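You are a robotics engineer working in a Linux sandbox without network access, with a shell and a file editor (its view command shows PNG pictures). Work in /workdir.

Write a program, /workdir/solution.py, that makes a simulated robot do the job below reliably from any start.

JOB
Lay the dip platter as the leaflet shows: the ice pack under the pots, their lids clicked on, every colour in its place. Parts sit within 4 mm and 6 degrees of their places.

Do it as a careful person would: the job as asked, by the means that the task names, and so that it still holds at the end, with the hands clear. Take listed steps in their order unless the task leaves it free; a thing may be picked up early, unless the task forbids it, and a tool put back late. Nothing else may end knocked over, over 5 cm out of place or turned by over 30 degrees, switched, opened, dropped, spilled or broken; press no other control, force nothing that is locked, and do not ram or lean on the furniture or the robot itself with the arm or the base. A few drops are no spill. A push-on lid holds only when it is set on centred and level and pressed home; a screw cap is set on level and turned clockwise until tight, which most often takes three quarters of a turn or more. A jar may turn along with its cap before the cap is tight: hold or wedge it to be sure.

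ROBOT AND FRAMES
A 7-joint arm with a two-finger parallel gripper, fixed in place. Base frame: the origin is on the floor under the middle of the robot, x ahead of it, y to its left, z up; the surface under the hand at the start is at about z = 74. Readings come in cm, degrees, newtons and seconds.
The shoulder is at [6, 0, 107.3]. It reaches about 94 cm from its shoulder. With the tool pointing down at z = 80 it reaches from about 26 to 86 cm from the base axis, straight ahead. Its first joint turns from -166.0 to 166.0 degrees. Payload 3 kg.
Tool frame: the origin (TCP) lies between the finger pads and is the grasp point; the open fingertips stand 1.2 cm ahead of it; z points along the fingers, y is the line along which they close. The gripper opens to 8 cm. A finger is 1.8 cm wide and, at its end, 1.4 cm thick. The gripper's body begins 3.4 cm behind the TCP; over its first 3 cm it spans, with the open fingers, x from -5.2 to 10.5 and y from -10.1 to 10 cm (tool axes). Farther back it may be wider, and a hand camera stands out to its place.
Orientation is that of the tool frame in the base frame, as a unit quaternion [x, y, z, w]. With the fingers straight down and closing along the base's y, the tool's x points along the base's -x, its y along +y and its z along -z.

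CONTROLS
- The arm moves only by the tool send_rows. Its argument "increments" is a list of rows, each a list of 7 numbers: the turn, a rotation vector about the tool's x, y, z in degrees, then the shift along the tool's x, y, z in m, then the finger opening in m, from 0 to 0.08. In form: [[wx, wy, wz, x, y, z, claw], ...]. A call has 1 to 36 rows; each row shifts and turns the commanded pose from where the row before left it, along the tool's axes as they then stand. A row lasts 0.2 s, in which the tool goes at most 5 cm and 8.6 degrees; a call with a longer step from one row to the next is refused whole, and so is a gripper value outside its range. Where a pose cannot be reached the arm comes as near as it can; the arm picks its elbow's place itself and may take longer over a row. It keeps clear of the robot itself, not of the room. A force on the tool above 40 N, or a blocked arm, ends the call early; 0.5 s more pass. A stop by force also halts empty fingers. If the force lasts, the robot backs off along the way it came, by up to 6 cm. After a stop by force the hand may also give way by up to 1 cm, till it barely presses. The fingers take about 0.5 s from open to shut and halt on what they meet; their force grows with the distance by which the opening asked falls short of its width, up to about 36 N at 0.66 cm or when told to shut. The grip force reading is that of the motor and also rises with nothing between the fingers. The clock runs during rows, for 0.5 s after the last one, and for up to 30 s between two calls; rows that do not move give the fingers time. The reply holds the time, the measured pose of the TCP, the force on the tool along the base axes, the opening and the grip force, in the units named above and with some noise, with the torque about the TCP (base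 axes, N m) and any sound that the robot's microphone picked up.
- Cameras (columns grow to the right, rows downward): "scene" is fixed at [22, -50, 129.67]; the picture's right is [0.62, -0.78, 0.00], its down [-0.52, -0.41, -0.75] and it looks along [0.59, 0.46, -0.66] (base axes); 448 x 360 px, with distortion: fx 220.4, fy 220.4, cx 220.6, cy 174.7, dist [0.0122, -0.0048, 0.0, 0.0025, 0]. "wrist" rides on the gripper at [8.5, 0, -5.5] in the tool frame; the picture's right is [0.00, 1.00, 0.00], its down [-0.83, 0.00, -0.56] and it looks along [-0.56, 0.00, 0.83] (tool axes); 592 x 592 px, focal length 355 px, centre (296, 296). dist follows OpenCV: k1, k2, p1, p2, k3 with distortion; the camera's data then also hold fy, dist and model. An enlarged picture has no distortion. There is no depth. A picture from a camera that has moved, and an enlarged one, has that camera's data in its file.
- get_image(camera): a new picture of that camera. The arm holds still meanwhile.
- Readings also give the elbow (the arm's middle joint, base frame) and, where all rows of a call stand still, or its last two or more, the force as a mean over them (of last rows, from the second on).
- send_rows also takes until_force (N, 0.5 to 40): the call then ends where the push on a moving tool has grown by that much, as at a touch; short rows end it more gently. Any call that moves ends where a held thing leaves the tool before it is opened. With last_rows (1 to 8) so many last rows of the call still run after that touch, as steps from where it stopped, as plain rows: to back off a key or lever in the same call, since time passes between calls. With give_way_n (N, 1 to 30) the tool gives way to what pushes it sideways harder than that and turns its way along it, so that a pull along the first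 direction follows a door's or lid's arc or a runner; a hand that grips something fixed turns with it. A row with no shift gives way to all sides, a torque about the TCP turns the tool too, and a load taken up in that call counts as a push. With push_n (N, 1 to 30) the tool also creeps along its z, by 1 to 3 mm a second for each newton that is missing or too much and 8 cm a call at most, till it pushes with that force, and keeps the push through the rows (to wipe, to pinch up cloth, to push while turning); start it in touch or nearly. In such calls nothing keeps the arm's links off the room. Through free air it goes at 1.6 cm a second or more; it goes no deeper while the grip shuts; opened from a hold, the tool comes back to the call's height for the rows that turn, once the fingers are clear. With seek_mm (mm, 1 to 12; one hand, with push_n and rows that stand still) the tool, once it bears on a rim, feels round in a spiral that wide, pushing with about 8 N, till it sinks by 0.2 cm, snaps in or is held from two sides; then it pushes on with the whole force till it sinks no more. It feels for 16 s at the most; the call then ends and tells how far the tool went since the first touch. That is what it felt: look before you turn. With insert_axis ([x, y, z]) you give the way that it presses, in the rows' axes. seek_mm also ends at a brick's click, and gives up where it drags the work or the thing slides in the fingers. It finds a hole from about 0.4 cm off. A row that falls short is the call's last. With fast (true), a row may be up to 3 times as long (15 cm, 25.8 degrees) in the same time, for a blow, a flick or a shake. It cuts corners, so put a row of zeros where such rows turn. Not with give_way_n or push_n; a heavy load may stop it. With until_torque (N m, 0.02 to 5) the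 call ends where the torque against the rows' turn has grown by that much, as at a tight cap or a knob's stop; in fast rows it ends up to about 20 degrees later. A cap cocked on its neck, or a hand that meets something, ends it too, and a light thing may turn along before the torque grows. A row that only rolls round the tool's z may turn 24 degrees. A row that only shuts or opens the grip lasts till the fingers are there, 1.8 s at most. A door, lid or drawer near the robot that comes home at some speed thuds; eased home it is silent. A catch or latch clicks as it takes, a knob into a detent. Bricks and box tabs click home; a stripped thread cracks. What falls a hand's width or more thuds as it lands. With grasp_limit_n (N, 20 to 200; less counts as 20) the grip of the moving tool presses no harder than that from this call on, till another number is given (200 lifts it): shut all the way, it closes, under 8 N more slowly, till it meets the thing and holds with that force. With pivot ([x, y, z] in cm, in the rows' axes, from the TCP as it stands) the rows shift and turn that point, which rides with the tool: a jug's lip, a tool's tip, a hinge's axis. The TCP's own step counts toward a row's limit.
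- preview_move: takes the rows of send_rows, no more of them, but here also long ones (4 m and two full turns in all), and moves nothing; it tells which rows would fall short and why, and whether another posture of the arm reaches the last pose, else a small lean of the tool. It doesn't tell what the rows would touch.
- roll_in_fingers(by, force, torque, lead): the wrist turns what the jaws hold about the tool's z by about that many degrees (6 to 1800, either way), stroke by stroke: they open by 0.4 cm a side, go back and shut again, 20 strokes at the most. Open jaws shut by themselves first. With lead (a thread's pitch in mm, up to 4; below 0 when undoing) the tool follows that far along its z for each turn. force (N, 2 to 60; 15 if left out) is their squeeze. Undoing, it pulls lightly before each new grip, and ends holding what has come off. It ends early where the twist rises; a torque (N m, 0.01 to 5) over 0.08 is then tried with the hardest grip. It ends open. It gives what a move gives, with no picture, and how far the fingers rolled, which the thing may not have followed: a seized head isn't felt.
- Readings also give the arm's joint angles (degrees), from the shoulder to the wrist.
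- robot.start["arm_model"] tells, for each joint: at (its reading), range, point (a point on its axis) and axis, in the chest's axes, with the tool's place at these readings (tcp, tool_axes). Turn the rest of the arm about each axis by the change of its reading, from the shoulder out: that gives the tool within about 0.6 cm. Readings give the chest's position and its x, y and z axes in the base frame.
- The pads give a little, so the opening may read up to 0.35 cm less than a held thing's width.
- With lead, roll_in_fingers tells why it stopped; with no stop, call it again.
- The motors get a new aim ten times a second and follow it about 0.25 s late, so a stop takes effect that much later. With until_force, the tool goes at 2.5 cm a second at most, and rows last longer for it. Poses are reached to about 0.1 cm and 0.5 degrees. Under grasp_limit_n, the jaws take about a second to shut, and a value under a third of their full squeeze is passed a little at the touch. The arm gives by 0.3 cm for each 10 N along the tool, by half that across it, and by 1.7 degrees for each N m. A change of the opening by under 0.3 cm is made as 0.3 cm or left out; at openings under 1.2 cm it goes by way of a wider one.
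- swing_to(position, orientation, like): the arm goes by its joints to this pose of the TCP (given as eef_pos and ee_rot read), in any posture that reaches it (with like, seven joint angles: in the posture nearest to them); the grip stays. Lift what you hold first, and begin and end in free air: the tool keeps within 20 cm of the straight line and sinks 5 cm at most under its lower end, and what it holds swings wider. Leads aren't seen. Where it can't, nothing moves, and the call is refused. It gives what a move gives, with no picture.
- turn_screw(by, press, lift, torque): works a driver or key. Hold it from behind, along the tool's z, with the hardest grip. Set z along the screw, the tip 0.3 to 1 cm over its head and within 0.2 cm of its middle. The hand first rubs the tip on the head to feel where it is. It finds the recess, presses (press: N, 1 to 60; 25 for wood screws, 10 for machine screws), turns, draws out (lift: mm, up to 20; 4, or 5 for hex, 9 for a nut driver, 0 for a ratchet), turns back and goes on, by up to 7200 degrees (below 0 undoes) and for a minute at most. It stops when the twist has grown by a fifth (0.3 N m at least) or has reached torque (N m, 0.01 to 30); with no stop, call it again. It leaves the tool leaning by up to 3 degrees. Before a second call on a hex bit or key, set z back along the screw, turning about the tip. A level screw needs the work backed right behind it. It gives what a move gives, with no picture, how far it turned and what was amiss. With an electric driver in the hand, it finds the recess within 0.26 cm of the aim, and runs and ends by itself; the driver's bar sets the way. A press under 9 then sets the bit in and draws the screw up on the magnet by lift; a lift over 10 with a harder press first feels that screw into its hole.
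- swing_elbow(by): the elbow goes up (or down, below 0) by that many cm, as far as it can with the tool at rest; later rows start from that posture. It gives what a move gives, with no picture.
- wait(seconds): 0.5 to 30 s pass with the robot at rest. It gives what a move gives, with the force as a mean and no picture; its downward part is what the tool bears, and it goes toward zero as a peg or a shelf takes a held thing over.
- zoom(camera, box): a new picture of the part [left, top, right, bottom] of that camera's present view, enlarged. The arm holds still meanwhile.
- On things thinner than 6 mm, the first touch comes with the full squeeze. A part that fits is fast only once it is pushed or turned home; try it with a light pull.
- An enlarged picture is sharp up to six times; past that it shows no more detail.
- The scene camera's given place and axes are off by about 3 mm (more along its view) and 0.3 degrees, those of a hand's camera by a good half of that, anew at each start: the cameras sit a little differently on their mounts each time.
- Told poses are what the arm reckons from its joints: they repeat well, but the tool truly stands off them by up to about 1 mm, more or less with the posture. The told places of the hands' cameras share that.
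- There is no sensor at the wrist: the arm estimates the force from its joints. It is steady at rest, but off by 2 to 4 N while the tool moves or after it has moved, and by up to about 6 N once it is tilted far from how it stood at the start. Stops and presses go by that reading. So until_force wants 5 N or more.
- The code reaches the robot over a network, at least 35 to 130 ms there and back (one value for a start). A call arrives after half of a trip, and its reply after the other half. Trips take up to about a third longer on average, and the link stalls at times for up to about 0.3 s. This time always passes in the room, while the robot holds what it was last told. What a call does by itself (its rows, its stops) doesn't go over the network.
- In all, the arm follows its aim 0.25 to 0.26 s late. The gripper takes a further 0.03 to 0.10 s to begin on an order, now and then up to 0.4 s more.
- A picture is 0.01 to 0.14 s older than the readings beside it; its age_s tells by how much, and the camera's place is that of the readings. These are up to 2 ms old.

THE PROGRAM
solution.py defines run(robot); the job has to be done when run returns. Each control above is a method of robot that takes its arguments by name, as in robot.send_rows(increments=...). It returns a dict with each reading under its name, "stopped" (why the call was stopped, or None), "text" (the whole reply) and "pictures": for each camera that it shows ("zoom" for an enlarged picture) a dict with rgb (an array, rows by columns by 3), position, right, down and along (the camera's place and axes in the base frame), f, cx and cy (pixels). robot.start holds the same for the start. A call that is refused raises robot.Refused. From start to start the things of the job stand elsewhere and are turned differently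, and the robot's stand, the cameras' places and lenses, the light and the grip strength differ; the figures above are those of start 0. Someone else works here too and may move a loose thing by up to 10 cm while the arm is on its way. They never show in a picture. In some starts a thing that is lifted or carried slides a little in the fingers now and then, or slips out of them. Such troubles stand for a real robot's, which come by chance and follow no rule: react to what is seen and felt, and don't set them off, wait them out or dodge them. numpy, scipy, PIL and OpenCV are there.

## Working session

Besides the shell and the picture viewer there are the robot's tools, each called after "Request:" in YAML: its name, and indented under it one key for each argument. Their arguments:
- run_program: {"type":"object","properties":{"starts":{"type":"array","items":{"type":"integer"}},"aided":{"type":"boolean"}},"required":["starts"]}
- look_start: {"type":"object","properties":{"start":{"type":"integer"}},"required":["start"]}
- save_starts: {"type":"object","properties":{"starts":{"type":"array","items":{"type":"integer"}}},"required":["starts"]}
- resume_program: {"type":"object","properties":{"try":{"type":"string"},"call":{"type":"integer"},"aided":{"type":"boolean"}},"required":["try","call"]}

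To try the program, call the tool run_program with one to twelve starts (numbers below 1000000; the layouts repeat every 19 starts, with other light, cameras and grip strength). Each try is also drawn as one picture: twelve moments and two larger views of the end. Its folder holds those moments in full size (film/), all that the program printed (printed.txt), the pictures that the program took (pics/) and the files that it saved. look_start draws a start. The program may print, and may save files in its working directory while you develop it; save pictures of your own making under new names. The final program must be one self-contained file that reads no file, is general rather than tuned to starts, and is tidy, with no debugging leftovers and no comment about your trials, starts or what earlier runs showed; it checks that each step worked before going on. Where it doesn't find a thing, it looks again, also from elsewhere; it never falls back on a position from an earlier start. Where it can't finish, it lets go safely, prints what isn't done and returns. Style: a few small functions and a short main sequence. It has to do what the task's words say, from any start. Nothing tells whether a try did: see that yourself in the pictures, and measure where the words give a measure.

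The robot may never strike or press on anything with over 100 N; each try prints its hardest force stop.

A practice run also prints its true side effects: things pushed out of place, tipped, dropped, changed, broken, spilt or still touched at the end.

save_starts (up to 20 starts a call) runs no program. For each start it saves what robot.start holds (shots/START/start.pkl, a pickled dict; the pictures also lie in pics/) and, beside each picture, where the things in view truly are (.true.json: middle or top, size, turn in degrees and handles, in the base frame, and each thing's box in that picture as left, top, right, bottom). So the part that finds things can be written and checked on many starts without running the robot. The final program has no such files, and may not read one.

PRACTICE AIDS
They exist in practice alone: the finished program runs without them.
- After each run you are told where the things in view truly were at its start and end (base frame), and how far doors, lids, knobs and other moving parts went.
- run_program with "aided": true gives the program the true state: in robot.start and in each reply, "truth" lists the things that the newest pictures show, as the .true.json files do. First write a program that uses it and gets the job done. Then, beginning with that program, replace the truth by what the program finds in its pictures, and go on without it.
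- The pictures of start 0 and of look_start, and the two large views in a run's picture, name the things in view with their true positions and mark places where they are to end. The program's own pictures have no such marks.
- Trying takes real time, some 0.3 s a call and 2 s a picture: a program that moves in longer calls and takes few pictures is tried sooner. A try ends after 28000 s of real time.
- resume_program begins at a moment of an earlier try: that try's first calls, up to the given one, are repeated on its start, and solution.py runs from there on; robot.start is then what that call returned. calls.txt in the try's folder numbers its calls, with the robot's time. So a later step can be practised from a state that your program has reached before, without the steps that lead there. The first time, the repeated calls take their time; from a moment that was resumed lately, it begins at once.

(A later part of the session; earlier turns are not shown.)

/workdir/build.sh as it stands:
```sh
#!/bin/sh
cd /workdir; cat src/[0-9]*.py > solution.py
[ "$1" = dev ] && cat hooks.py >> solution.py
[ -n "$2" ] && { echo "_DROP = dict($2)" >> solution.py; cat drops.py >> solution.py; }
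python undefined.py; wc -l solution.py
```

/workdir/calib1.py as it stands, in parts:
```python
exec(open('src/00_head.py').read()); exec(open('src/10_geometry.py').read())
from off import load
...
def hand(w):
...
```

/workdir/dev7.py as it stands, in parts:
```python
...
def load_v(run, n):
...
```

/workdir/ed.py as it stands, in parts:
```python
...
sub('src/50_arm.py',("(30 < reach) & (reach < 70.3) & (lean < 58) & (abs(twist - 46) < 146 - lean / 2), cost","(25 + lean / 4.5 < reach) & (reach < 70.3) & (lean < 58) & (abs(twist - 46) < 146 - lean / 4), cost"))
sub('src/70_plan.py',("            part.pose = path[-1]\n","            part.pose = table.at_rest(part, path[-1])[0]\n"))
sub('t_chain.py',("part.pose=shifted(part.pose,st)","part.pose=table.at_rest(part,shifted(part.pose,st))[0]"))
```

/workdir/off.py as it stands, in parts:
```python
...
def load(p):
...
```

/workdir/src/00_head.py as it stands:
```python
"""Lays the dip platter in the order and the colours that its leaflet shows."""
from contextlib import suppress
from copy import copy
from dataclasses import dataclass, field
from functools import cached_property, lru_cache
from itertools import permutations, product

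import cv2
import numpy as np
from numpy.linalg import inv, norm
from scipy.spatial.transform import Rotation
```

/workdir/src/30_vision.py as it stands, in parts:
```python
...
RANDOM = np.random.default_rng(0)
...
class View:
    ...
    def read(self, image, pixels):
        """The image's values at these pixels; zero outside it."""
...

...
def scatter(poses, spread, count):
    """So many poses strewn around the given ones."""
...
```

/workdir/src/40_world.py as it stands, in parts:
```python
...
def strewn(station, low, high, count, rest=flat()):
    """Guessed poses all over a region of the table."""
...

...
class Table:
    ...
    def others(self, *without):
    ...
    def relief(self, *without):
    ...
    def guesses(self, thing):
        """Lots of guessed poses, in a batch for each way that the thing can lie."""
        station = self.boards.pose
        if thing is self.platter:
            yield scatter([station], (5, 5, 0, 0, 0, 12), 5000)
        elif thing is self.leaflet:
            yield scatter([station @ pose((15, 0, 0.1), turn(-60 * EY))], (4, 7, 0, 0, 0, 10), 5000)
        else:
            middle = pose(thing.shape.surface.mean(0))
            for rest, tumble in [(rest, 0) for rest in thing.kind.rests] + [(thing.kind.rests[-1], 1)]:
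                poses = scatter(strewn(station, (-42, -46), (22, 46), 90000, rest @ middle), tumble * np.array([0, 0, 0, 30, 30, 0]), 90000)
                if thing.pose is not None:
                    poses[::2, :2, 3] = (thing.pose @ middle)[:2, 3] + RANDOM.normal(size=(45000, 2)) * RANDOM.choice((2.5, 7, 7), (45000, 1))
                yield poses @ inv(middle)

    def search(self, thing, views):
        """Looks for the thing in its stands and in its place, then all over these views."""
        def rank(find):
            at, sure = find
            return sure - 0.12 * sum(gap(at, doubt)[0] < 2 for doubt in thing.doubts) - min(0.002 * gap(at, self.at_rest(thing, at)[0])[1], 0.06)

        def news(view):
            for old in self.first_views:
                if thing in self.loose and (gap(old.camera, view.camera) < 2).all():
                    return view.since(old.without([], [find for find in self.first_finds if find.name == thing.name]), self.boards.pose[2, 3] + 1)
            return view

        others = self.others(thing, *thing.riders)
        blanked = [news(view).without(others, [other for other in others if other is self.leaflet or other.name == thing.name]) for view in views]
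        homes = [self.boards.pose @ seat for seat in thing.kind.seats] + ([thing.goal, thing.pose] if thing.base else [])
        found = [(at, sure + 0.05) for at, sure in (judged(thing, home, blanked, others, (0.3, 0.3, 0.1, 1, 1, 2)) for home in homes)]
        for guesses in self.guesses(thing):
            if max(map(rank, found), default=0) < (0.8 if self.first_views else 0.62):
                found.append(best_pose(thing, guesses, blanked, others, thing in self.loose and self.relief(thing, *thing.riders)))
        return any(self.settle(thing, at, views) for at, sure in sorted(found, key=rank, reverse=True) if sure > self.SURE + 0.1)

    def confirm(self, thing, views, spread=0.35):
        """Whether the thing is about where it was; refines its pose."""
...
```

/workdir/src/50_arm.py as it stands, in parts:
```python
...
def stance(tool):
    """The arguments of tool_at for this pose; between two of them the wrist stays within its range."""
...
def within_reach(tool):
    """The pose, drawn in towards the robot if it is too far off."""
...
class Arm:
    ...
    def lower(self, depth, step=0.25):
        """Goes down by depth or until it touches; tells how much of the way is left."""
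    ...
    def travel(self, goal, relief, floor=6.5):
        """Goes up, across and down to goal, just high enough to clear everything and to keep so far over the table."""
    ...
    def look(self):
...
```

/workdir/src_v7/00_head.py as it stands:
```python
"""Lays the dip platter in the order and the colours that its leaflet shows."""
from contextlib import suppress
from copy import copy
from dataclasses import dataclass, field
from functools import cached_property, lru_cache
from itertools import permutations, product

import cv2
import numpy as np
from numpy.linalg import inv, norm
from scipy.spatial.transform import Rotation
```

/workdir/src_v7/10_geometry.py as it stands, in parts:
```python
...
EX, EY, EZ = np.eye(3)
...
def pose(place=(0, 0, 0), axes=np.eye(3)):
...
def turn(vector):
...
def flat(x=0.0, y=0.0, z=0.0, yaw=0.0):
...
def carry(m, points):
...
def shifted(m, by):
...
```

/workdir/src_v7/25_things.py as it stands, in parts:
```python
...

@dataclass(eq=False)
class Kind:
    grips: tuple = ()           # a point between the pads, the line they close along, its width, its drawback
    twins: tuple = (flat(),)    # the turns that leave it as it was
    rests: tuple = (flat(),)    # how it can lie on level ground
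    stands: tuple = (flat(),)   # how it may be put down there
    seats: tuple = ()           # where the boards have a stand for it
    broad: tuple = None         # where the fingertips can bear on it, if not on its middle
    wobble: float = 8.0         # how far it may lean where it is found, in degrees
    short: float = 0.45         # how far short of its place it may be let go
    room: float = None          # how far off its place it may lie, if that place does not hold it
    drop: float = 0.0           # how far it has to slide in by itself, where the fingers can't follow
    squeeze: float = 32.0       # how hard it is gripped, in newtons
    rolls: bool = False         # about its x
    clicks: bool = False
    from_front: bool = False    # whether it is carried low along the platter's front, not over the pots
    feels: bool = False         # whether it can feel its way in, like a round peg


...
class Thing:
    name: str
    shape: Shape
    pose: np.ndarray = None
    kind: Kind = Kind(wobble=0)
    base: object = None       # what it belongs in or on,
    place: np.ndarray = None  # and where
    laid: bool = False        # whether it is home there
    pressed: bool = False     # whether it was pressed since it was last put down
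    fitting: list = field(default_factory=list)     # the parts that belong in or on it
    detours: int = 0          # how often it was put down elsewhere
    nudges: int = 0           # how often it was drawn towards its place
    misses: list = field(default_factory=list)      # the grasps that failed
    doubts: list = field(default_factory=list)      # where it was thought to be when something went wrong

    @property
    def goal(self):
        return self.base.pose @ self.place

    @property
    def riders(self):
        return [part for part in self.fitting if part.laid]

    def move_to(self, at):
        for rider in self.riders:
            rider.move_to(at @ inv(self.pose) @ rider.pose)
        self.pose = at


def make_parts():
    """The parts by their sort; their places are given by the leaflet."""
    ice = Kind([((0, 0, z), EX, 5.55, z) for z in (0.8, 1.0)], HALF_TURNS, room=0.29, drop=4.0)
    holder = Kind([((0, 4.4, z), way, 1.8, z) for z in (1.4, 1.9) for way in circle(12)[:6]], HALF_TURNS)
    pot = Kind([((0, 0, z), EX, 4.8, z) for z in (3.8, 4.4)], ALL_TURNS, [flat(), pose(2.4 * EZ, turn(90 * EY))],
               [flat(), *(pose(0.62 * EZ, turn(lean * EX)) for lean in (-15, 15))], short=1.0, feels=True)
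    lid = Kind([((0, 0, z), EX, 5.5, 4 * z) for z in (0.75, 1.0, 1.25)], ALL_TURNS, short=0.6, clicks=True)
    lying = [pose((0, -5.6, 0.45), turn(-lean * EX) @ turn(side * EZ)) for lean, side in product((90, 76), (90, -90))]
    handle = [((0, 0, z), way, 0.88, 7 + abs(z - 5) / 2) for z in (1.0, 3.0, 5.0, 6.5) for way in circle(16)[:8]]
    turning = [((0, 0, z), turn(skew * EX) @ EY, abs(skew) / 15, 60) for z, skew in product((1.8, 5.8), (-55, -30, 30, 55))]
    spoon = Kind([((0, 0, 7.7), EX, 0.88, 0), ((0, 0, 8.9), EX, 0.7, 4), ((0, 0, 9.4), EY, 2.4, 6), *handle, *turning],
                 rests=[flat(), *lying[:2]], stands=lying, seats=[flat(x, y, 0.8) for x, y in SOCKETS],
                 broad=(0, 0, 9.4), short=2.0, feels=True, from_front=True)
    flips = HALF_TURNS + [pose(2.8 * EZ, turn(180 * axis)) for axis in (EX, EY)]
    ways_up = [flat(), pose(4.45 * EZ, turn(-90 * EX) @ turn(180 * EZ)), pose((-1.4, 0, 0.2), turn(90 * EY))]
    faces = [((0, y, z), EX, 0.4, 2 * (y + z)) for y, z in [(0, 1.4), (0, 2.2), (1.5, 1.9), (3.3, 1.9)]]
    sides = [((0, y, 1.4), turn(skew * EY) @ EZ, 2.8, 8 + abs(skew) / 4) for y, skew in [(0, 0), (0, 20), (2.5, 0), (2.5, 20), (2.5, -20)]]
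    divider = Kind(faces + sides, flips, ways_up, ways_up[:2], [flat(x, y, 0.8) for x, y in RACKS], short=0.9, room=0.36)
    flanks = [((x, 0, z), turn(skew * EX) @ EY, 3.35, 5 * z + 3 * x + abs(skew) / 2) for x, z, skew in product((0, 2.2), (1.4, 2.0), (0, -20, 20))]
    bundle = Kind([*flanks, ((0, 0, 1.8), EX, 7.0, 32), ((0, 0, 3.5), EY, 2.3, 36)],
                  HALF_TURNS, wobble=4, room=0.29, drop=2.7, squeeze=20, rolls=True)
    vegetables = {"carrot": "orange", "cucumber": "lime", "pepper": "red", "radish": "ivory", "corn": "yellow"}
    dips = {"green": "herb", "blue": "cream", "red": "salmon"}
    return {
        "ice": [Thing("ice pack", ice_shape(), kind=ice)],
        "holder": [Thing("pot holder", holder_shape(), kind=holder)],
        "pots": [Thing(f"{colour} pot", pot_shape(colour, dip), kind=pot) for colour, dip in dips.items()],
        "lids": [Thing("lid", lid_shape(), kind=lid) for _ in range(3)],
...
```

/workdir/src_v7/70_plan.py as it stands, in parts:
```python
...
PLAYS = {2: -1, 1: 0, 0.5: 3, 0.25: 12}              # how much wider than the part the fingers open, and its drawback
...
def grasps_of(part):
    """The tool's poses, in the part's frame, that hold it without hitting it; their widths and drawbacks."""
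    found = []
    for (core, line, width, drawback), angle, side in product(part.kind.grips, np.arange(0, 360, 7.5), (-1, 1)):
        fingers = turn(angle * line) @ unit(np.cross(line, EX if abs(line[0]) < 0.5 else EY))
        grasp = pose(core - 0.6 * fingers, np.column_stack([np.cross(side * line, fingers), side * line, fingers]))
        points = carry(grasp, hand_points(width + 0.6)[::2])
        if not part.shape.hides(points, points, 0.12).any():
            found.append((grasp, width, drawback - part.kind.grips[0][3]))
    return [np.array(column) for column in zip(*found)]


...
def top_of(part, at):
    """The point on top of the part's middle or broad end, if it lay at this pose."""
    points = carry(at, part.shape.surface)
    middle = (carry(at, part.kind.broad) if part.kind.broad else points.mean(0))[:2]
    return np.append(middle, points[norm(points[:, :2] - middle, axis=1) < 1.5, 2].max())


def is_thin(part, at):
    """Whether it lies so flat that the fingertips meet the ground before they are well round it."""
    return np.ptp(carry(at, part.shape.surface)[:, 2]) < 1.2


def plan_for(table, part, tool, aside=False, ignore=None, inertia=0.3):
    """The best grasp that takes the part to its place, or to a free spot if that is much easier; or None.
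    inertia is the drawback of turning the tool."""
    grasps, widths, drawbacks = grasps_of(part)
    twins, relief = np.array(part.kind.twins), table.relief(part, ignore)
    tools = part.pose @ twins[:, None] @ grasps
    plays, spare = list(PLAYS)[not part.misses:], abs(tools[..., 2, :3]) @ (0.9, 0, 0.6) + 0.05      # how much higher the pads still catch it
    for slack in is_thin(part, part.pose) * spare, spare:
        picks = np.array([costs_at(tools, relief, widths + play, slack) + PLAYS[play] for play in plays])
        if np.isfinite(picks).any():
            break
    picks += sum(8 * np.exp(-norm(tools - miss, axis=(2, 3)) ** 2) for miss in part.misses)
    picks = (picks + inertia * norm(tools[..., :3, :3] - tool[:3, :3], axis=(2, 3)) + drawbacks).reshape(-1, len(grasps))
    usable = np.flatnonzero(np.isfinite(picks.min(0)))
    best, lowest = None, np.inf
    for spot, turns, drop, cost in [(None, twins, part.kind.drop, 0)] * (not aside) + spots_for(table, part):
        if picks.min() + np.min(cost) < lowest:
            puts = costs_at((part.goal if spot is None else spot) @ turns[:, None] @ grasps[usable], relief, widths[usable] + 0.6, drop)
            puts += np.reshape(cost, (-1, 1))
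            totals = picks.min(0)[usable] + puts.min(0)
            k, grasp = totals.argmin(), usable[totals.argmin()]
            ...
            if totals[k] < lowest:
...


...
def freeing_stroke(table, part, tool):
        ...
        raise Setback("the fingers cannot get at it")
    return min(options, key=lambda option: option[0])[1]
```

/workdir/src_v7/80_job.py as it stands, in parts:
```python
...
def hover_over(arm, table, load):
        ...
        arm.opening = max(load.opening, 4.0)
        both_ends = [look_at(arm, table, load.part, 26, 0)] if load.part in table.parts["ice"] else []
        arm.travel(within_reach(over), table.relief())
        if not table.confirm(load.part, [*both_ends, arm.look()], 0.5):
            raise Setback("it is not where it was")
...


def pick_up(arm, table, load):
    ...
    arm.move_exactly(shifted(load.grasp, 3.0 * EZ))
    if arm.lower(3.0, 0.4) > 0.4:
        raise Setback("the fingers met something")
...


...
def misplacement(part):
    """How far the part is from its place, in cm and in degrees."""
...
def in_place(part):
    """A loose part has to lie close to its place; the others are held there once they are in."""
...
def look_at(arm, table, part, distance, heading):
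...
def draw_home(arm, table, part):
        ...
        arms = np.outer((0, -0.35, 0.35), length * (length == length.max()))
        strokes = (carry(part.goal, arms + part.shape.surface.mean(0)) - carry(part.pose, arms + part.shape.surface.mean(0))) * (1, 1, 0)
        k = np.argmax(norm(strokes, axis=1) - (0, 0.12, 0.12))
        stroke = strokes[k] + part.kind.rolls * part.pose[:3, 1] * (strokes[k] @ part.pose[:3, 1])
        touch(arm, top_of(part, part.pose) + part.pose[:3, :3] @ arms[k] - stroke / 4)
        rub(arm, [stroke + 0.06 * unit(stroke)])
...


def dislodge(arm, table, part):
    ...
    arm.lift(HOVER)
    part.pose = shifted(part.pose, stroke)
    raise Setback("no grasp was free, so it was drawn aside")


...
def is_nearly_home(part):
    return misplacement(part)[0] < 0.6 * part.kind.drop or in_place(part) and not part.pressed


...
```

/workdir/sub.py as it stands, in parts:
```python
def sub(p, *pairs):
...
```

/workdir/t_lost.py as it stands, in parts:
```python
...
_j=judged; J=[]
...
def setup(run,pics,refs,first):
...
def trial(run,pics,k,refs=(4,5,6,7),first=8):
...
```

View /workdir/view/m.png

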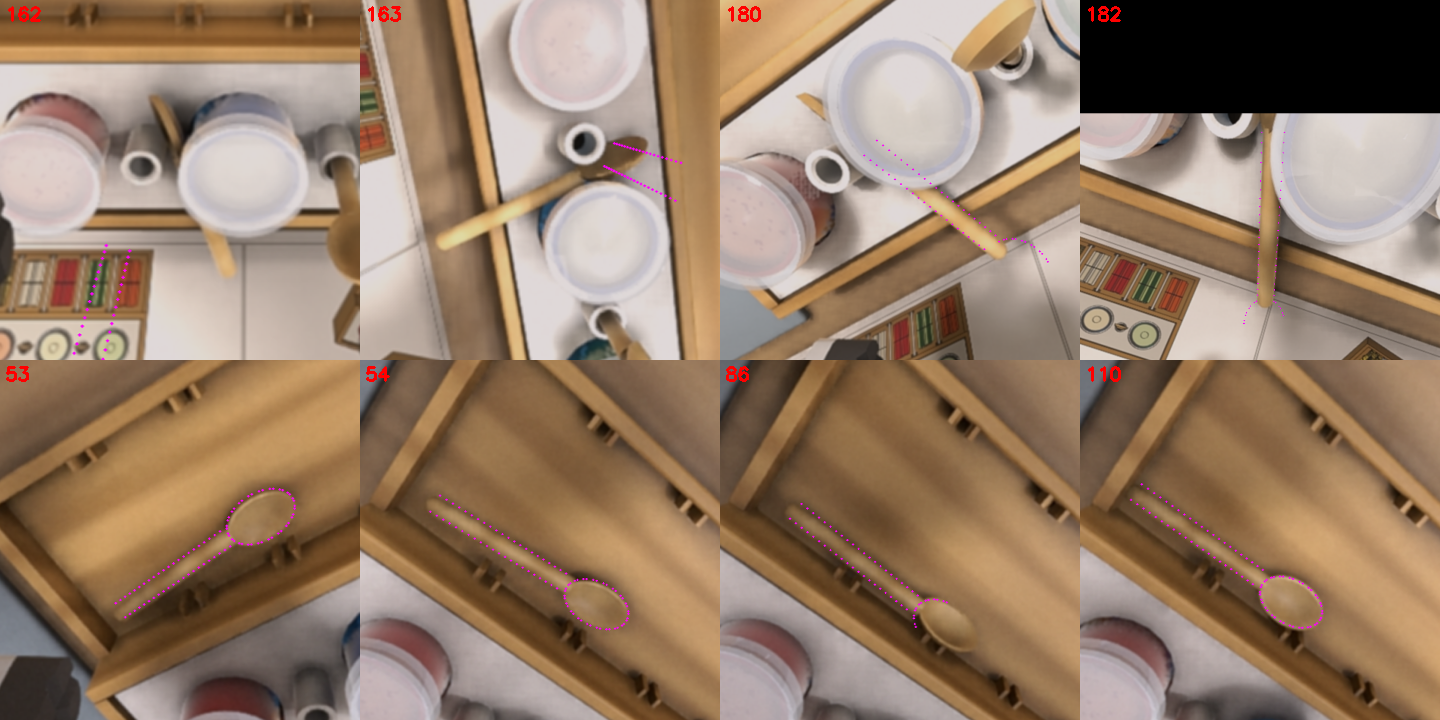

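```bash
cd /workdir && python - <<'E'
exec(open('/workdir/sub.py').read())
sub('src/00_head.py',('from contextlib import suppress\n','from collections import namedtuple\nfrom contextlib import suppress\n'))
sub('src/25_things.py',
('''

@dataclass(eq=False)
class Kind:
    grips: tuple = ()           # a point between the pads, the line they close along, its width, its drawback
''','''
# A point between the pads, the line they close along, the width there, the drawback, and how much deeper one pad has to reach.
Grip = namedtuple("Grip", "core line width drawback offset", defaults=[0.0])


@dataclass(eq=False)
class Kind:
    grips: tuple = ()
'''),
('''    broad: tuple = None         # where the fingertips can bear on it, if not on its middle
''','''    ends: tuple = ()            # where the fingertips can bear on it, if not on its middle
'''),
('''    misses: list''','''    strokes: int = 0          # how often it was drawn aside
    misses: list'''),
('''Kind([((0, 0, z), EX, 5.55, z) for''','''Kind([Grip((0, 0, z), EX, 5.55, z) for'''),
('''Kind([((0, 4.4, z), way, 1.8, z) for''','''Kind([Grip((0, 4.4, z), way, 1.8, z) for'''),
('''Kind([((0, 0, z), EX, 4.8, z) for''','''Kind([Grip((0, 0, z), EX, 4.8, z) for'''),
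('''Kind([((0, 0, z), EX, 5.5, 4 * z) for''','''Kind([Grip((0, 0, z), EX, 5.5, 4 * z) for'''),
('''handle = [((0, 0, z), way''','''handle = [Grip((0, 0, z), way'''),
('''turning = [((0, 0, z), turn''','''turning = [Grip((0, 0, z), turn'''),
('''Kind([((0, 0, 7.7), EX, 0.88, 0), ((0, 0, 8.9), EX, 0.7, 4), ((0, 0, 9.4), EY, 2.4, 6),''','''Kind([Grip((0, 0, 7.7), EX, 0.88, 0), Grip((0, 0, 8.9), EX, 0.7, 4), Grip((0, 0, 9.4), EY, 2.4, 6),'''),
('''broad=(0, 0, 9.4),''','''ends=[9.4 * EZ, 1.8 * EZ],'''),
('''faces = [((0, y, z), EX''','''faces = [Grip((0, y, z), EX'''),
('''    sides = [((0, y, 1.4), turn(skew * EY) @ EZ, 2.8, 8 + abs(skew) / 4) for y, skew in [(0, 0), (0, 20), (2.5, 0), (2.5, 20), (2.5, -20)]]
''','''    sides = [Grip((0, y, 1.4), turn(skew * EY) @ EZ, 2.8, 8 + abs(skew) / 4, abs(skew) / 41)
             for y, skew in product((0, 2.5), (0, 12, 16, 20, -12, -16, -20)) if y or skew >= 0]
'''),
('''flanks = [((x, 0, z), turn''','''flanks = [Grip((x, 0, z), turn'''),
('''[*flanks, ((0, 0, 1.8), EX, 7.0, 32), ((0, 0, 3.5), EY, 2.3, 36)]''','''[*flanks, Grip((0, 0, 1.8), EX, 7.0, 32), Grip((0, 0, 3.5), EY, 2.3, 36)]'''))
sub('src/70_plan.py',
('''their widths and drawbacks."""''','''their widths, drawbacks and offsets."""'''),
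('''    for (core, line, width, drawback), angle, side in''','''    for (core, line, width, drawback, offset), angle, side in'''),
('''drawback - part.kind.grips[0][3]))''','''drawback - part.kind.grips[0].drawback, offset))'''),
('''    """The point on top of the part's middle or broad end, if it lay at this pose."""
    points = carry(at, part.shape.surface)
    middle = (carry(at, part.kind.broad) if part.kind.broad else points.mean(0))[:2]
''','''    """The point on top of the part's middle, or of its ends by turns, if it lay at this pose."""
    points, ends = carry(at, part.shape.surface), part.kind.ends
    middle = (carry(at, ends[part.strokes % len(ends)]) if ends else points.mean(0))[:2]
'''),
('''    grasps, widths, drawbacks = grasps_of(part)''','''    grasps, widths, drawbacks, offsets = grasps_of(part)'''),
('''    plays, spare = list(PLAYS)[not part.misses:], abs(tools[..., 2, :3]) @ (0.9, 0, 0.6) + 0.05      # how much higher the pads still catch it
''','''    plays = list(PLAYS)[not part.misses:]
    spare = abs(tools[..., 2, :3]) @ (0.9, 0, 0.6) + 0.05 - offsets       # how much higher the pads still catch it
'''),
('''shape.surface)[:, 2]) < 1.2''','''shape.surface)[:, 2]) < 1.35'''),
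('''    return min(options, key=lambda option: option[0])[1]''','''    return min(options, key=lambda option: option[0] + RANDOM.uniform(0, 3 * part.strokes))[1]'''))
sub('src/80_job.py',
('''        both_ends = [look_at(arm, table, load.part, 26, 0)] if load.part in table.parts["ice"] else []
        arm.travel(within_reach(over), table.relief())
        if not table.confirm(load.part, [*both_ends, arm.look()], 0.5):''','''        second = [look_at(arm, table, load.part, 26, 0)] if load.part in table.parts["ice"] else []
        arm.travel(within_reach(over), table.relief())
        if not table.confirm(load.part, [*second, arm.look()], 0.5):'''),
('''    if arm.lower(3.0, 0.4) > 0.4:''','''    deeper = 0.2 * is_thin(part, part.pose)
    if arm.lower(3.0 + deeper, 0.4) > 0.4 + deeper:'''),
('''        strokes = (carry(part.goal, arms + part.shape.surface.mean(0)) - carry(part.pose, arms + part.shape.surface.mean(0))) * (1, 1, 0)
        k = np.argmax(norm(strokes, axis=1) - (0, 0.12, 0.12))
        stroke = strokes[k] + part.kind.rolls * part.pose[:3, 1] * (strokes[k] @ part.pose[:3, 1])
''','''        strokes = carry(part.goal, arms + part.shape.surface.mean(0)) - carry(part.pose, arms + part.shape.surface.mean(0))
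        k = np.argmax(norm(strokes, axis=1) - (0, 0.12, 0.12))
        stroke = (strokes[k] + part.kind.rolls * part.pose[:3, 1] * (strokes[k] @ part.pose[:3, 1])) * (1, 1, 0)
'''),
('''    part.pose = shifted(part.pose, stroke)
''','''    part.pose, part.strokes = shifted(part.pose, stroke), part.strokes + 1
'''),
('''    return misplacement(part)[0] < 0.6 * part.kind.drop or in_place(part) and not part.pressed''',
'''    reach = max(0.6 * part.kind.drop, 0.75 if part.kind.room and part.nudges < 2 else 0)
    return misplacement(part)[0] < reach or in_place(part) and not part.pressed'''),
('''        second = [look_at(arm, table, load.part, 26, 0)] if load.part in table.parts["ice"] else []''',
'''        doubtful = load.part.misses or load.part in table.parts["ice"]
        second = [look_at(arm, table, load.part, 26, 50 * bool(load.part.misses))] if doubtful else []'''))
E
export OMP_NUM_THREADS=1; (timeout 500 python t_catch.py > /tmp/d1.txt 2>&1 &); cat > t_sp.py <<'E'
import sys; sys.argv.append('x'); exec(open('t_lost.py').read())
vs,tb,T=setup('032_start59',range(160,166),range(4,10),10); th=tb.things[12]; S=tb.boards.pose
print([t for t in T if 'spoon' in t['name']][:2])
c=np.array([75.3,8.2,79.4]); best=[]
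for yaw in range(0,40,5):
  for roll in range(0,360,45):
    at=pose(c)@flat(yaw=180+yaw)@pose(axes=turn(87*EY)@turn(roll*EZ))@flat(z=-5.6)
    a,s=_j(th,at,vs,tb.others(th),(0.6,0.6,0.3,8,8,3)); best.append((round(s,2),yaw,roll,carry(inv(S),a[:3,3]).round(1)))
print(sorted(best,key=lambda b:-b[0])[:5])
E
timeout 400 python t_sp.py; sleep 45; cat /tmp/d1.txt
```

```text
[{'name': 'dip spoon', 'centre': [75.3, 8.2, 79.4], 'size': [2.4, 0.9, 11.2], 'yaw': 100.0, 'tilt': 87, 'foot_top_z': [77.8, 80.9]}, {'name': 'dip spoon', 'centre': [73.0, 14.8, 82.2], 'size': [2.4, 0.9, 11.2], 'yaw': -82.0, 'tilt': 0, 'foot_top_z': [76.6, 87.8]}]
[(np.float64(0.78), 20, 270, array([12.6, -0.7,  5.1])), (np.float64(0.78), 25, 90, array([12.7, -0.6,  5.1])), (np.float64(0.77), 15, 315, array([12.6, -0.7,  5.2])), (np.float64(0.77), 25, 270, array([12.6, -0.7,  5.1])), (np.float64(0.76), 10, 270, array([12.6, -0.7,  5.2]))]
032_start61 336 at [-9.4  38.11  1.41] tilt 15  lean [90.  0.  1.] w 2.8 open 3.8 edge z [0.06 0.84] clear -0.00 cost 94
032_start61 354 at [-9.65 37.49  1.34] tilt 13  lean [90.  1. -1.] w 2.8 open 3.8 edge z [0.25 0.83] clear -0.00 cost 104
032_start61 362 at [-8.98 37.42  1.45] tilt 12  lean [92.  9.  1.] w 2.8 open 3.8 edge z [0.11 0.71] clear -0.00 cost 94
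032_start61 370 at [-9.48 36.99  1.37] tilt 12  NONE
032_start61 258 at [-14.63  22.25   0.83] tilt 13  lean [ 62. -34.   4.] w 2.8 open 3.8 edge z [0.48 0.48] clear -0.00 cost 75
032_start61 258 at [-9.41 38.09  1.53] tilt 17  lean [89. -1. -1.] w 2.8 open 3.8 edge z [0.02 0.79] clear 0.06 cost 94
032_start60 239 at [-9.49 32.63  1.31] tilt 15  lean [88.  0.  1.] w 2.8 open 3.8 edge z [0.19 0.96] clear -0.00 cost 93
032_start60 239 at [-11.76  14.65   0.78] tilt 7  NONE
032_start60 348 at [-9.52 33.08  1.31] tilt 14  lean [81. -0. -2.] w 2.8 open 3.8 edge z [0.31 0.89] clear -0.00 cost 93
032_start60 259 at [-9.5  33.06  1.41] tilt 16  lean [80.  0. -0.] w 2.8 open 3.8 edge z [0.06 0.83] clear 0.00 cost 93
032_start60 259 at [-15.2   14.68   0.76] tilt 7  NONE
032_start60 230 at [-9.49 32.63  1.31] tilt 15  lean [88.  0.  1.] w 2.8 open 3.8 edge z [0.19 0.96] clear -0.00 cost 93
032_start60 230 at [-11.76  14.65   0.78] tilt 7  NONE
032_start60 230 at [-6.04  6.26  1.95] tilt 12  lean [26.  7. -1.] w 2.8 open 3.8 edge z [0.18 0.18] clear 0.22 cost 91
030_start86 202 at [-9.17 36.8   1.44] tilt 17  lean [136.   0.  -1.] w 2.8 open 3.8 edge z [0.07 0.84] clear 0.00 cost 92
030_start86 210 at [-9.52 37.41  1.36] tilt 17  lean [135. -16. -17.] w 2.8 open 3.8 edge z [0.01 0.88] clear -0.00 cost 108
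030_start86 218 at [-9.6  36.99  1.38] tilt 16  lean [134. -19. -24.] w 2.8 open 3.8 edge z [0.3 0.9] clear -0.00 cost 122
030_start86 114 at [-6.33  2.25  1.98] tilt 13  lean [78. -3. -2.] w 2.8 open 3.8 edge z [0.58 0.  ] clear 0.47 cost 93
```

```bash
cd /workdir && tail -9 /tmp/d1.txt; python - <<'E'
exec(open('/workdir/sub.py').read())
sub('src/40_world.py',
('''        """Lots of guessed poses, in a batch for each way that the thing can lie."""''',
 '''        """Lots of guessed poses, in a batch for each way that the thing can lie, each with what it may rest on."""'''),
('''(5, 5, 0, 0, 0, 12), 5000)''','''(5, 5, 0, 0, 0, 12), 5000), None'''),
('''(4, 7, 0, 0, 0, 10), 5000)''','''(4, 7, 0, 0, 0, 10), 5000), None'''),
('''            middle = pose(thing.shape.surface.mean(0))
            for rest, tumble in [(rest, 0) for rest in thing.kind.rests] + [(thing.kind.rests[-1], 1)]:
                poses = scatter(strewn(station, (-42, -46), (22, 46), 90000, rest @ middle), tumble * np.array([0, 0, 0, 30, 30, 0]), 90000)
''','''            middle, rests = pose(thing.shape.surface.mean(0)), thing.kind.rests
            overhanging = [part for part in self.parts["pots"] + self.parts["lids"] if part.laid]
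            batches = [(rest, 0, []) for rest in rests] + [(rests[-1], 30, [])] + [(rests[-1], 12, overhanging)] * bool(overhanging)
            for rest, tumble, ignored in batches:
                poses = scatter(strewn(station, (-42, -46), (22, 46), 90000, rest @ middle), (0, 0, 0, tumble, tumble, 0), 90000)
'''),
('''                yield poses @ inv(middle)''','''                yield poses @ inv(middle), self.relief(thing, *thing.riders, *ignored)'''),
('''        for guesses in self.guesses(thing):''','''        for guesses, relief in self.guesses(thing):'''),
('''others, thing in self.loose and self.relief(thing, *thing.riders)))''','''others, relief))'''))
E
cat > t_sp.py <<'E'
import sys; sys.argv.append('x'); exec(open('t_lost.py').read())
for p in map(int,sys.argv[1:-1]):
    vs,tb,th=trial('032_start59',list(range(p,p+6)),12,range(4,10),10); print('   ',carry(inv(tb.boards.pose),th.pose[:3,3]))
    if p==160:
        v,_,_=load_v('032_start59',182); l=plan_for(tb,th,v.hand.pose); print(l and (l.cost,inv(l.pose)[:3,3],stance(l.grasp)))
E
export OMP_NUM_THREADS=1; (timeout 500 python t_sp.py 174 183 > /tmp/d2.txt 2>&1 &); timeout 400 python t_sp.py 160 166 | cut -c1-330; sleep 5; cut -c1-330 /tmp/d2.txt
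```

```text
030_start84 82 at [-9.67 15.18  1.  ] tilt 36  NONE
026_start51 169 at [-10.4   23.39   1.39] tilt 14  lean [ 88. -46.  -1.] w 2.8 open 3.8 edge z [-0.08  0.75] clear -0.00 cost 79
026_start51 181 at [-11.57  23.45   1.46] tilt 16  lean [ 87. -45.  -2.] w 2.8 open 3.8 edge z [-0.12  0.71] clear -0.00 cost 79
026_start47 599 at [-5.73 -0.15  2.21] tilt 6  lean [ 12.   5. -31.] w 2.8 open 3.8 edge z [-0.34 -0.34] clear 0.41 cost 71
026_start47 599 at [-8.93 20.65  1.65] tilt 20  lean [85.  2. -0.] w 2.8 open 3.8 edge z [-0.07  0.89] clear 0.13 cost 91
026_start47 725 at [-5.19  5.43  1.37] tilt 16  NONE
026_start47 725 at [-9.02 20.53  1.59] tilt 21  NONE
032_start61 267 at [-14.36  22.23   0.98] tilt 17  lean [ 66. -36.  -3.] w 2.8 open 3.8 edge z [0.54 0.54] clear -0.00 cost 76
032_start61 267 at [-9.32 38.07  1.36] tilt 16  lean [90. -0.  0.] w 2.8 open 3.8 edge z [0.1  0.87] clear 0.00 cost 96
032_start59 160 spoon True [0.15, 0.1, 0.28, 0.18, 0.2, 0.2, 0.26, 0.24, 0.19, 0.27, 0.12, 0.23, 0.29, 0.78, 0.2, 0.17, 0.15, 0.22, 0.28, 0.17, 0.28, 0.28, 0.19, 0.15, 0.14, 0.18, 0.29, 0.22, 0.7] at [ 7.43 -2.19  5.35] ERR [ 0.17  0.21 -0.11] tilt 88/87 28s
    [12.82 -0.67  5.19]
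(np.float64(55.981241524539826), array([0.59, 0.  , 1.08]), array([79.83,  9.65, 79.75, 15.89,  1.69, -5.55]))
032_start59 166 spoon True [0.18, 0.11, 0.36, 0.22, 0.58, 0.36, 0.59, 0.53, 0.61, 0.29, 0.34, 0.43, 0.31, 0.44, 0.37, 0.44, 0.39, 0.39, 0.38, 0.19, 0.17, 0.41, 0.15, 0.52, 0.57, 0.41, 0.37, 0.42, 0.26, 0.64, 0.5] at [10.42  5.78  6.28] ERR [ 5.44  1.6  -1.99] tilt 9/0 34s
    [9.57 5.45 0.75]
032_start59 174 spoon True [0.15, 0.11, 0.24, 0.24, 0.49, 0.31, 0.4, 0.32, 0.21, 0.18, 0.15, 0.23, 0.4, 0.22, 0.26, 0.31, 0.19, 0.23, 0.16, 0.22, 0.34, 0.25, 0.22, 0.23, 0.14, 0.4, 0.2, 0.55, 0.53] at [ 7.55 -2.01  5.31] ERR [ 0.27  0.4  -0.21] tilt 85/87 27s
    [ 2.37 -4.09  4.84]
032_start59 183 spoon True [0.15, 0.1, 0.31, 0.41, 0.27, 0.4, 0.25, 0.17, 0.29, 0.22, 0.17, 0.19, 0.32, 0.22, 0.18, 0.23, 0.21, 0.19, 0.19, 0.15, 0.24, 0.19, 0.22, 0.21, 0.25, 0.22, 0.21, 0.22, 0.18, 0.39] at [10.03 -1.5   5.22] ERR [ 2.77  0.9  -0.25] tilt 88/87 27s
    [ 4.68 -3.13  5.07]
```

```bash
cd /workdir && ./build.sh dev "pack=0.6,holder=0.6,pot=0.3,lid=0.1,spoon=0.5,divider=0.55,bundle=0.15,limit=4000"; rm -rf runs/00* runs/01[0-5]* 2>/dev/null
```

```text
undefined set()
unused {'__getattr__', '__init__'}
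1744 solution.py
```

Request:
run_program:
  starts: [64,66,68,69]
  aided: true

```text
start 64: the program ran to its end; ended at 2529 s after 1410 calls; force stops 0; side effects: none; picture: runs/033_start64/film.png
truly, at the start (base frame, cm): bamboo platter middle [68.1, 15.5, 76.4], turned -90.0 degrees; ice pack middle [66.7, 46.0, 75.7], turned -90.0 degrees; pot holder middle [75.5, 46.0, 77.2], turned -90.0 degrees; blue dip pot middle [78.0, -5.6, 77.4], turned 99.0 degrees; green dip pot middle [75.9, -12.5, 77.4], turned -90.0 degrees; red dip pot middle [78.8, -20.3, 77.4], turned -10.0 degrees; dip spoon middle [76.1, -26.5, 80.4], turned -90.0 degrees; dip spoon middle [68.6, -26.5, 80.4], turned -90.0 degrees; white divider middle [60.5, 52.5, 76.2], turned -90.0 degrees; white divider middle [60.5, 39.5, 76.2], turned -90.0 degrees; white divider middle [56.5, 52.5, 76.2], turned -90.0 degrees; white divider middle [56.5, 39.5, 76.2], turned -90.0 degrees; carrot bundle middle [58.7, -15.0, 76.5], turned -90.0 degrees; cucumber bundle middle [44.0, -16.0, 75.7], turned -130.0 degrees; red pepper bundle middle [58.7, -9.5, 76.5], turned -90.0 degrees; white radish bundle middle [58.7, -4.0, 76.5], turned -90.0 degrees
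truly, at the end (base frame, cm): bamboo platter middle [68.1, 15.5, 76.4], turned -90.0 degrees; ice pack middle [73.2, 15.5, 75.7], turned -90.0 degrees; pot holder middle [73.2, 15.4, 79.4], turned -90.0 degrees; blue dip pot middle [73.3, 15.4, 79.2], turned 101.0 degrees; green dip pot middle [73.2, 24.0, 79.2], turned -63.0 degrees; red dip pot middle [73.3, 6.7, 79.2], turned 37.0 degrees; dip spoon middle [73.2, 11.1, 82.2], turned -90.0 degrees; white divider middle [63.5, 18.2, 76.2], turned -180.0 degrees; white divider middle [63.5, 23.4, 76.2], turned 0.0 degrees; white divider middle [63.5, 7.5, 76.2], turned 0.0 degrees; white divider middle [63.6, 12.8, 76.2], turned 180.0 degrees; carrot bundle middle [63.6, 26.1, 76.5], turned -90.0 degrees; cucumber bundle middle [63.5, 20.8, 76.5], turned -90.0 degrees; red pepper bundle middle [63.5, 15.5, 76.5], turned -90.0 degrees; white radish bundle middle [63.6, 10.2, 76.5], turned -90.0 degrees; baby corn bundle middle [63.5, 4.9, 76.6], turned -89.0 degrees
ice pack: dropped on purpose
spoon: dropped on purpose
spoon: the fingers did not close on it
spoon: it is not where it was put
spoon: no grasp was free, so it was drawn aside
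spoon: the arm fell short
spoon: no grasp was free, so it was drawn aside
spoon: the fingers cannot get at it
spoon: the fingers cannot get at it
spoon: the fingers cannot get at it
spoon: the fingers cannot get at it
FAILED too many recoveries
divider: dropped on purpose
divider: dropped on purpose
divider: it is not where it was
The platter is laid.
pics 264 calls 1410 real 2580

start 66: the program ran to its end; ended at 1550 s after 925 calls; force stops 0; side effects: none; picture: runs/033_start66/film.png
truly, at the start (base frame, cm): bamboo platter middle [68.1, 10.5, 76.4], turned -90.0 degrees; ice pack middle [66.7, 41.0, 75.7], turned -90.0 degrees; pot holder middle [75.5, 41.0, 77.2], turned -90.0 degrees; blue dip pot middle [75.9, -10.0, 77.4], turned -90.0 degrees; green dip pot middle [75.9, -17.5, 77.4], turned -90.0 degrees; red dip pot middle [81.1, -24.7, 77.2], turned 54.0 degrees; dip spoon middle [76.1, -31.5, 80.4], turned -90.0 degrees; dip spoon middle [68.6, -31.5, 80.4], turned -90.0 degrees; white divider middle [60.5, 47.5, 76.2], turned -90.0 degrees; white divider middle [60.5, 34.5, 76.2], turned -90.0 degrees; white divider middle [56.5, 47.5, 76.2], turned -90.0 degrees; white divider middle [56.5, 34.5, 76.2], turned -90.0 degrees; carrot bundle middle [58.7, -20.0, 76.5], turned -90.0 degrees; cucumber bundle middle [45.8, -16.7, 75.7], turned 75.0 degrees; red pepper bundle middle [58.7, -14.5, 76.5], turned -90.0 degrees; white radish bundle middle [58.7, -9.0, 76.5], turned -90.0 degrees
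truly, at the end (base frame, cm): bamboo platter middle [68.1, 10.5, 76.4], turned -90.0 degrees; ice pack middle [73.1, 10.6, 75.7], turned -90.0 degrees; pot holder middle [73.1, 10.4, 79.4], turned -90.0 degrees; blue dip pot middle [73.2, 10.5, 79.2], turned -70.0 degrees; green dip pot middle [73.2, 19.4, 79.2], turned -82.0 degrees; red dip pot middle [73.2, 1.6, 79.2], turned 110.0 degrees; dip spoon middle [73.0, 14.8, 82.2], turned 90.0 degrees; dip spoon middle [73.0, 5.8, 82.2], turned 92.0 degrees; white divider middle [63.6, 13.1, 76.2], turned -1.0 degrees; white divider middle [63.4, 18.4, 76.2], turned 180.0 degrees; white divider middle [63.6, 2.6, 76.2], turned 180.0 degrees; white divider middle [63.5, 7.9, 76.2], turned 180.0 degrees; carrot bundle middle [63.5, 21.1, 76.5], turned -90.0 degrees; cucumber bundle middle [63.5, 15.9, 76.6], turned 90.0 degrees; red pepper bundle middle [63.4, 10.5, 76.6], turned -90.0 degrees; white radish bundle middle [63.5, 5.1, 76.6], turned -90.0 degrees
ice pack: the fingers met something
spoon: dropped on purpose
spoon: dropped on purpose
divider: dropped on purpose
solution.py:1638: RuntimeWarning: invalid value encountered in arccos
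  return 'ERR %s yaw %.1f tilt %.0f/%.0f' % ((mid - t['centre']) @ S[:3, :3], (yaw_of(at) - t['yaw'] - 90 + 90) % 180 - 90, np.degrees(np.arccos(min(1, at[2, 2]))), t['tilt'])
The platter is laid.
pics 160 calls 925 real 1645

start 68: the program ran to its end; ended at 1684 s after 913 calls; force stops 0; side effects: none; picture: runs/033_start68/film.png
truly, at the start (base frame, cm): bamboo platter middle [68.1, 20.5, 76.4], turned -90.0 degrees; ice pack middle [66.7, 51.0, 75.7], turned -90.0 degrees; pot holder middle [75.5, 51.0, 77.2], turned -90.0 degrees; blue dip pot middle [75.9, 0.0, 77.4], turned -90.0 degrees; green dip pot middle [75.9, -7.5, 77.4], turned -90.0 degrees; red dip pot middle [78.6, -14.9, 77.4], turned 116.0 degrees; dip spoon middle [76.1, -21.5, 80.4], turned -90.0 degrees; dip spoon middle [68.6, -21.5, 80.4], turned -90.0 degrees; white divider middle [60.5, 57.5, 76.2], turned -90.0 degrees; white divider middle [60.5, 44.5, 76.2], turned -90.0 degrees; white divider middle [56.5, 57.5, 76.2], turned -90.0 degrees; white divider middle [56.5, 44.5, 76.2], turned -90.0 degrees; carrot bundle middle [45.1, -8.7, 75.7], turned -37.0 degrees; cucumber bundle middle [58.7, -21.0, 76.5], turned -90.0 degrees; red pepper bundle middle [47.2, -18.3, 75.7], turned -144.0 degrees; white radish bundle middle [58.7, 1.0, 76.5], turned -90.0 degrees
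truly, at the end (base frame, cm): bamboo platter middle [68.1, 20.5, 76.4], turned -90.0 degrees; pot holder middle [73.3, 20.5, 79.4], turned -90.0 degrees; blue dip pot middle [73.2, 20.4, 79.2], turned -89.0 degrees; green dip pot middle [73.4, 29.4, 79.2], turned -79.0 degrees; red dip pot middle [73.2, 11.6, 79.2], turned 68.0 degrees; dip spoon middle [73.2, 16.1, 82.2], turned -90.0 degrees; dip spoon middle [73.3, 24.9, 82.2], turned -90.0 degrees; white divider middle [63.5, 28.4, 76.2], turned 180.0 degrees; white divider middle [63.4, 23.1, 76.2], turned -180.0 degrees; white divider middle [63.4, 12.5, 76.2], turned -180.0 degrees; white divider middle [63.4, 17.9, 76.2], turned -180.0 degrees; carrot bundle middle [63.6, 31.1, 76.5], turned -90.0 degrees; cucumber bundle middle [63.4, 25.8, 76.5], turned -89.0 degrees; red pepper bundle middle [63.6, 20.5, 76.5], turned 90.0 degrees; white radish bundle middle [63.4, 15.2, 76.6], turned -90.0 degrees; baby corn bundle middle [63.4, 9.9, 76.6], turned -88.0 degrees
ice pack: dropped on purpose
pot holder: dropped on purpose
red pot: dropped on purpose
divider: dropped on purpose
divider: no grasp was free, so it was drawn aside
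pepper bundle: dropped on purpose
The platter is laid.
pics 161 calls 913 real 1816

start 69: the program ran to its end; ended at 3233 s after 1736 calls; force stops 0; side effects: none; picture: runs/033_start69/film.png
truly, at the start (base frame, cm): bamboo platter middle [68.1, 5.5, 76.4], turned -90.0 degrees; ice pack middle [66.7, 36.0, 75.7], turned -90.0 degrees; pot holder middle [75.5, 36.0, 77.2], turned -90.0 degrees; blue dip pot middle [75.4, -13.6, 77.4], turned -140.0 degrees; green dip pot middle [75.9, -22.5, 77.4], turned -90.0 degrees; red dip pot middle [77.8, -30.4, 77.4], turned -30.0 degrees; dip spoon middle [76.1, -36.5, 80.4], turned -90.0 degrees; dip spoon middle [68.6, -36.5, 80.4], turned -90.0 degrees; white divider middle [60.5, 42.5, 76.2], turned -90.0 degrees; white divider middle [60.5, 29.5, 76.2], turned -90.0 degrees; white divider middle [56.5, 42.5, 76.2], turned -90.0 degrees; white divider middle [56.5, 29.5, 76.2], turned -90.0 degrees; carrot bundle middle [58.7, -25.0, 76.5], turned -90.0 degrees; cucumber bundle middle [59.2, -37.7, 76.5], turned -2.0 degrees; red pepper bundle middle [46.1, -21.2, 75.7], turned -70.0 degrees; white radish bundle middle [58.7, -14.0, 76.5], turned -90.0 degrees
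truly, at the end (base frame, cm): bamboo platter middle [68.1, 5.5, 76.4], turned -90.0 degrees; ice pack middle [73.3, 5.5, 75.7], turned -90.0 degrees; pot holder middle [73.2, 5.4, 79.4], turned -90.0 degrees; blue dip pot middle [73.1, 5.5, 79.2], turned -20.0 degrees; green dip pot middle [73.2, 14.3, 79.2], turned -87.0 degrees; red dip pot middle [73.3, -3.3, 79.2], turned -20.0 degrees; dip spoon middle [73.1, 1.1, 82.2], turned -87.0 degrees; dip spoon middle [73.3, 9.7, 82.2], turned -88.0 degrees; white divider middle [63.4, 13.4, 76.2], turned 180.0 degrees; white divider middle [63.5, 8.1, 76.2], turned -180.0 degrees; white divider middle [63.5, 2.9, 76.2], turned 180.0 degrees; white divider middle [63.4, -2.4, 76.2], turned 0.0 degrees; carrot bundle middle [63.6, 16.1, 76.5], turned -90.0 degrees; cucumber bundle middle [63.2, 10.9, 76.6], turned -91.0 degrees; red pepper bundle middle [63.4, 5.5, 76.6], turned -90.0 degrees; white radish bundle middle [63.4, 0.2, 76.6], turned -90.0 degrees
ice pack: dropped on purpose
pot holder: dropped on purpose
red pot: dropped on purpose
red pot: the fingers met something
lid: dropped on purpose
spoon: dropped on purpose
divider: dropped on purpose
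divider: it is not where it was put
divider: dropped on purpose
divider: dropped on purpose
divider: the fingers did not close on it
divider: the fingers did not close on it
divider: no grasp is free
divider: it is not where it was put
solution.py:1638: RuntimeWarning: invalid value encountered in arccos
  return 'ERR %s yaw %.1f tilt %.0f/%.0f' % ((mid - t['centre']) @ S[:3, :3], (yaw_of(at) - t['yaw'] - 90 + 90) % 180 - 90, np.degrees(np.arccos(min(1, at[2, 2]))), t['tilt'])
cucumber bundle: the fingers did not close on it
cucumber bundle: the arm fell short
cucumber bundle: dropped on purpose
The platter is laid.
pics 327 calls 1736 real 3252
```

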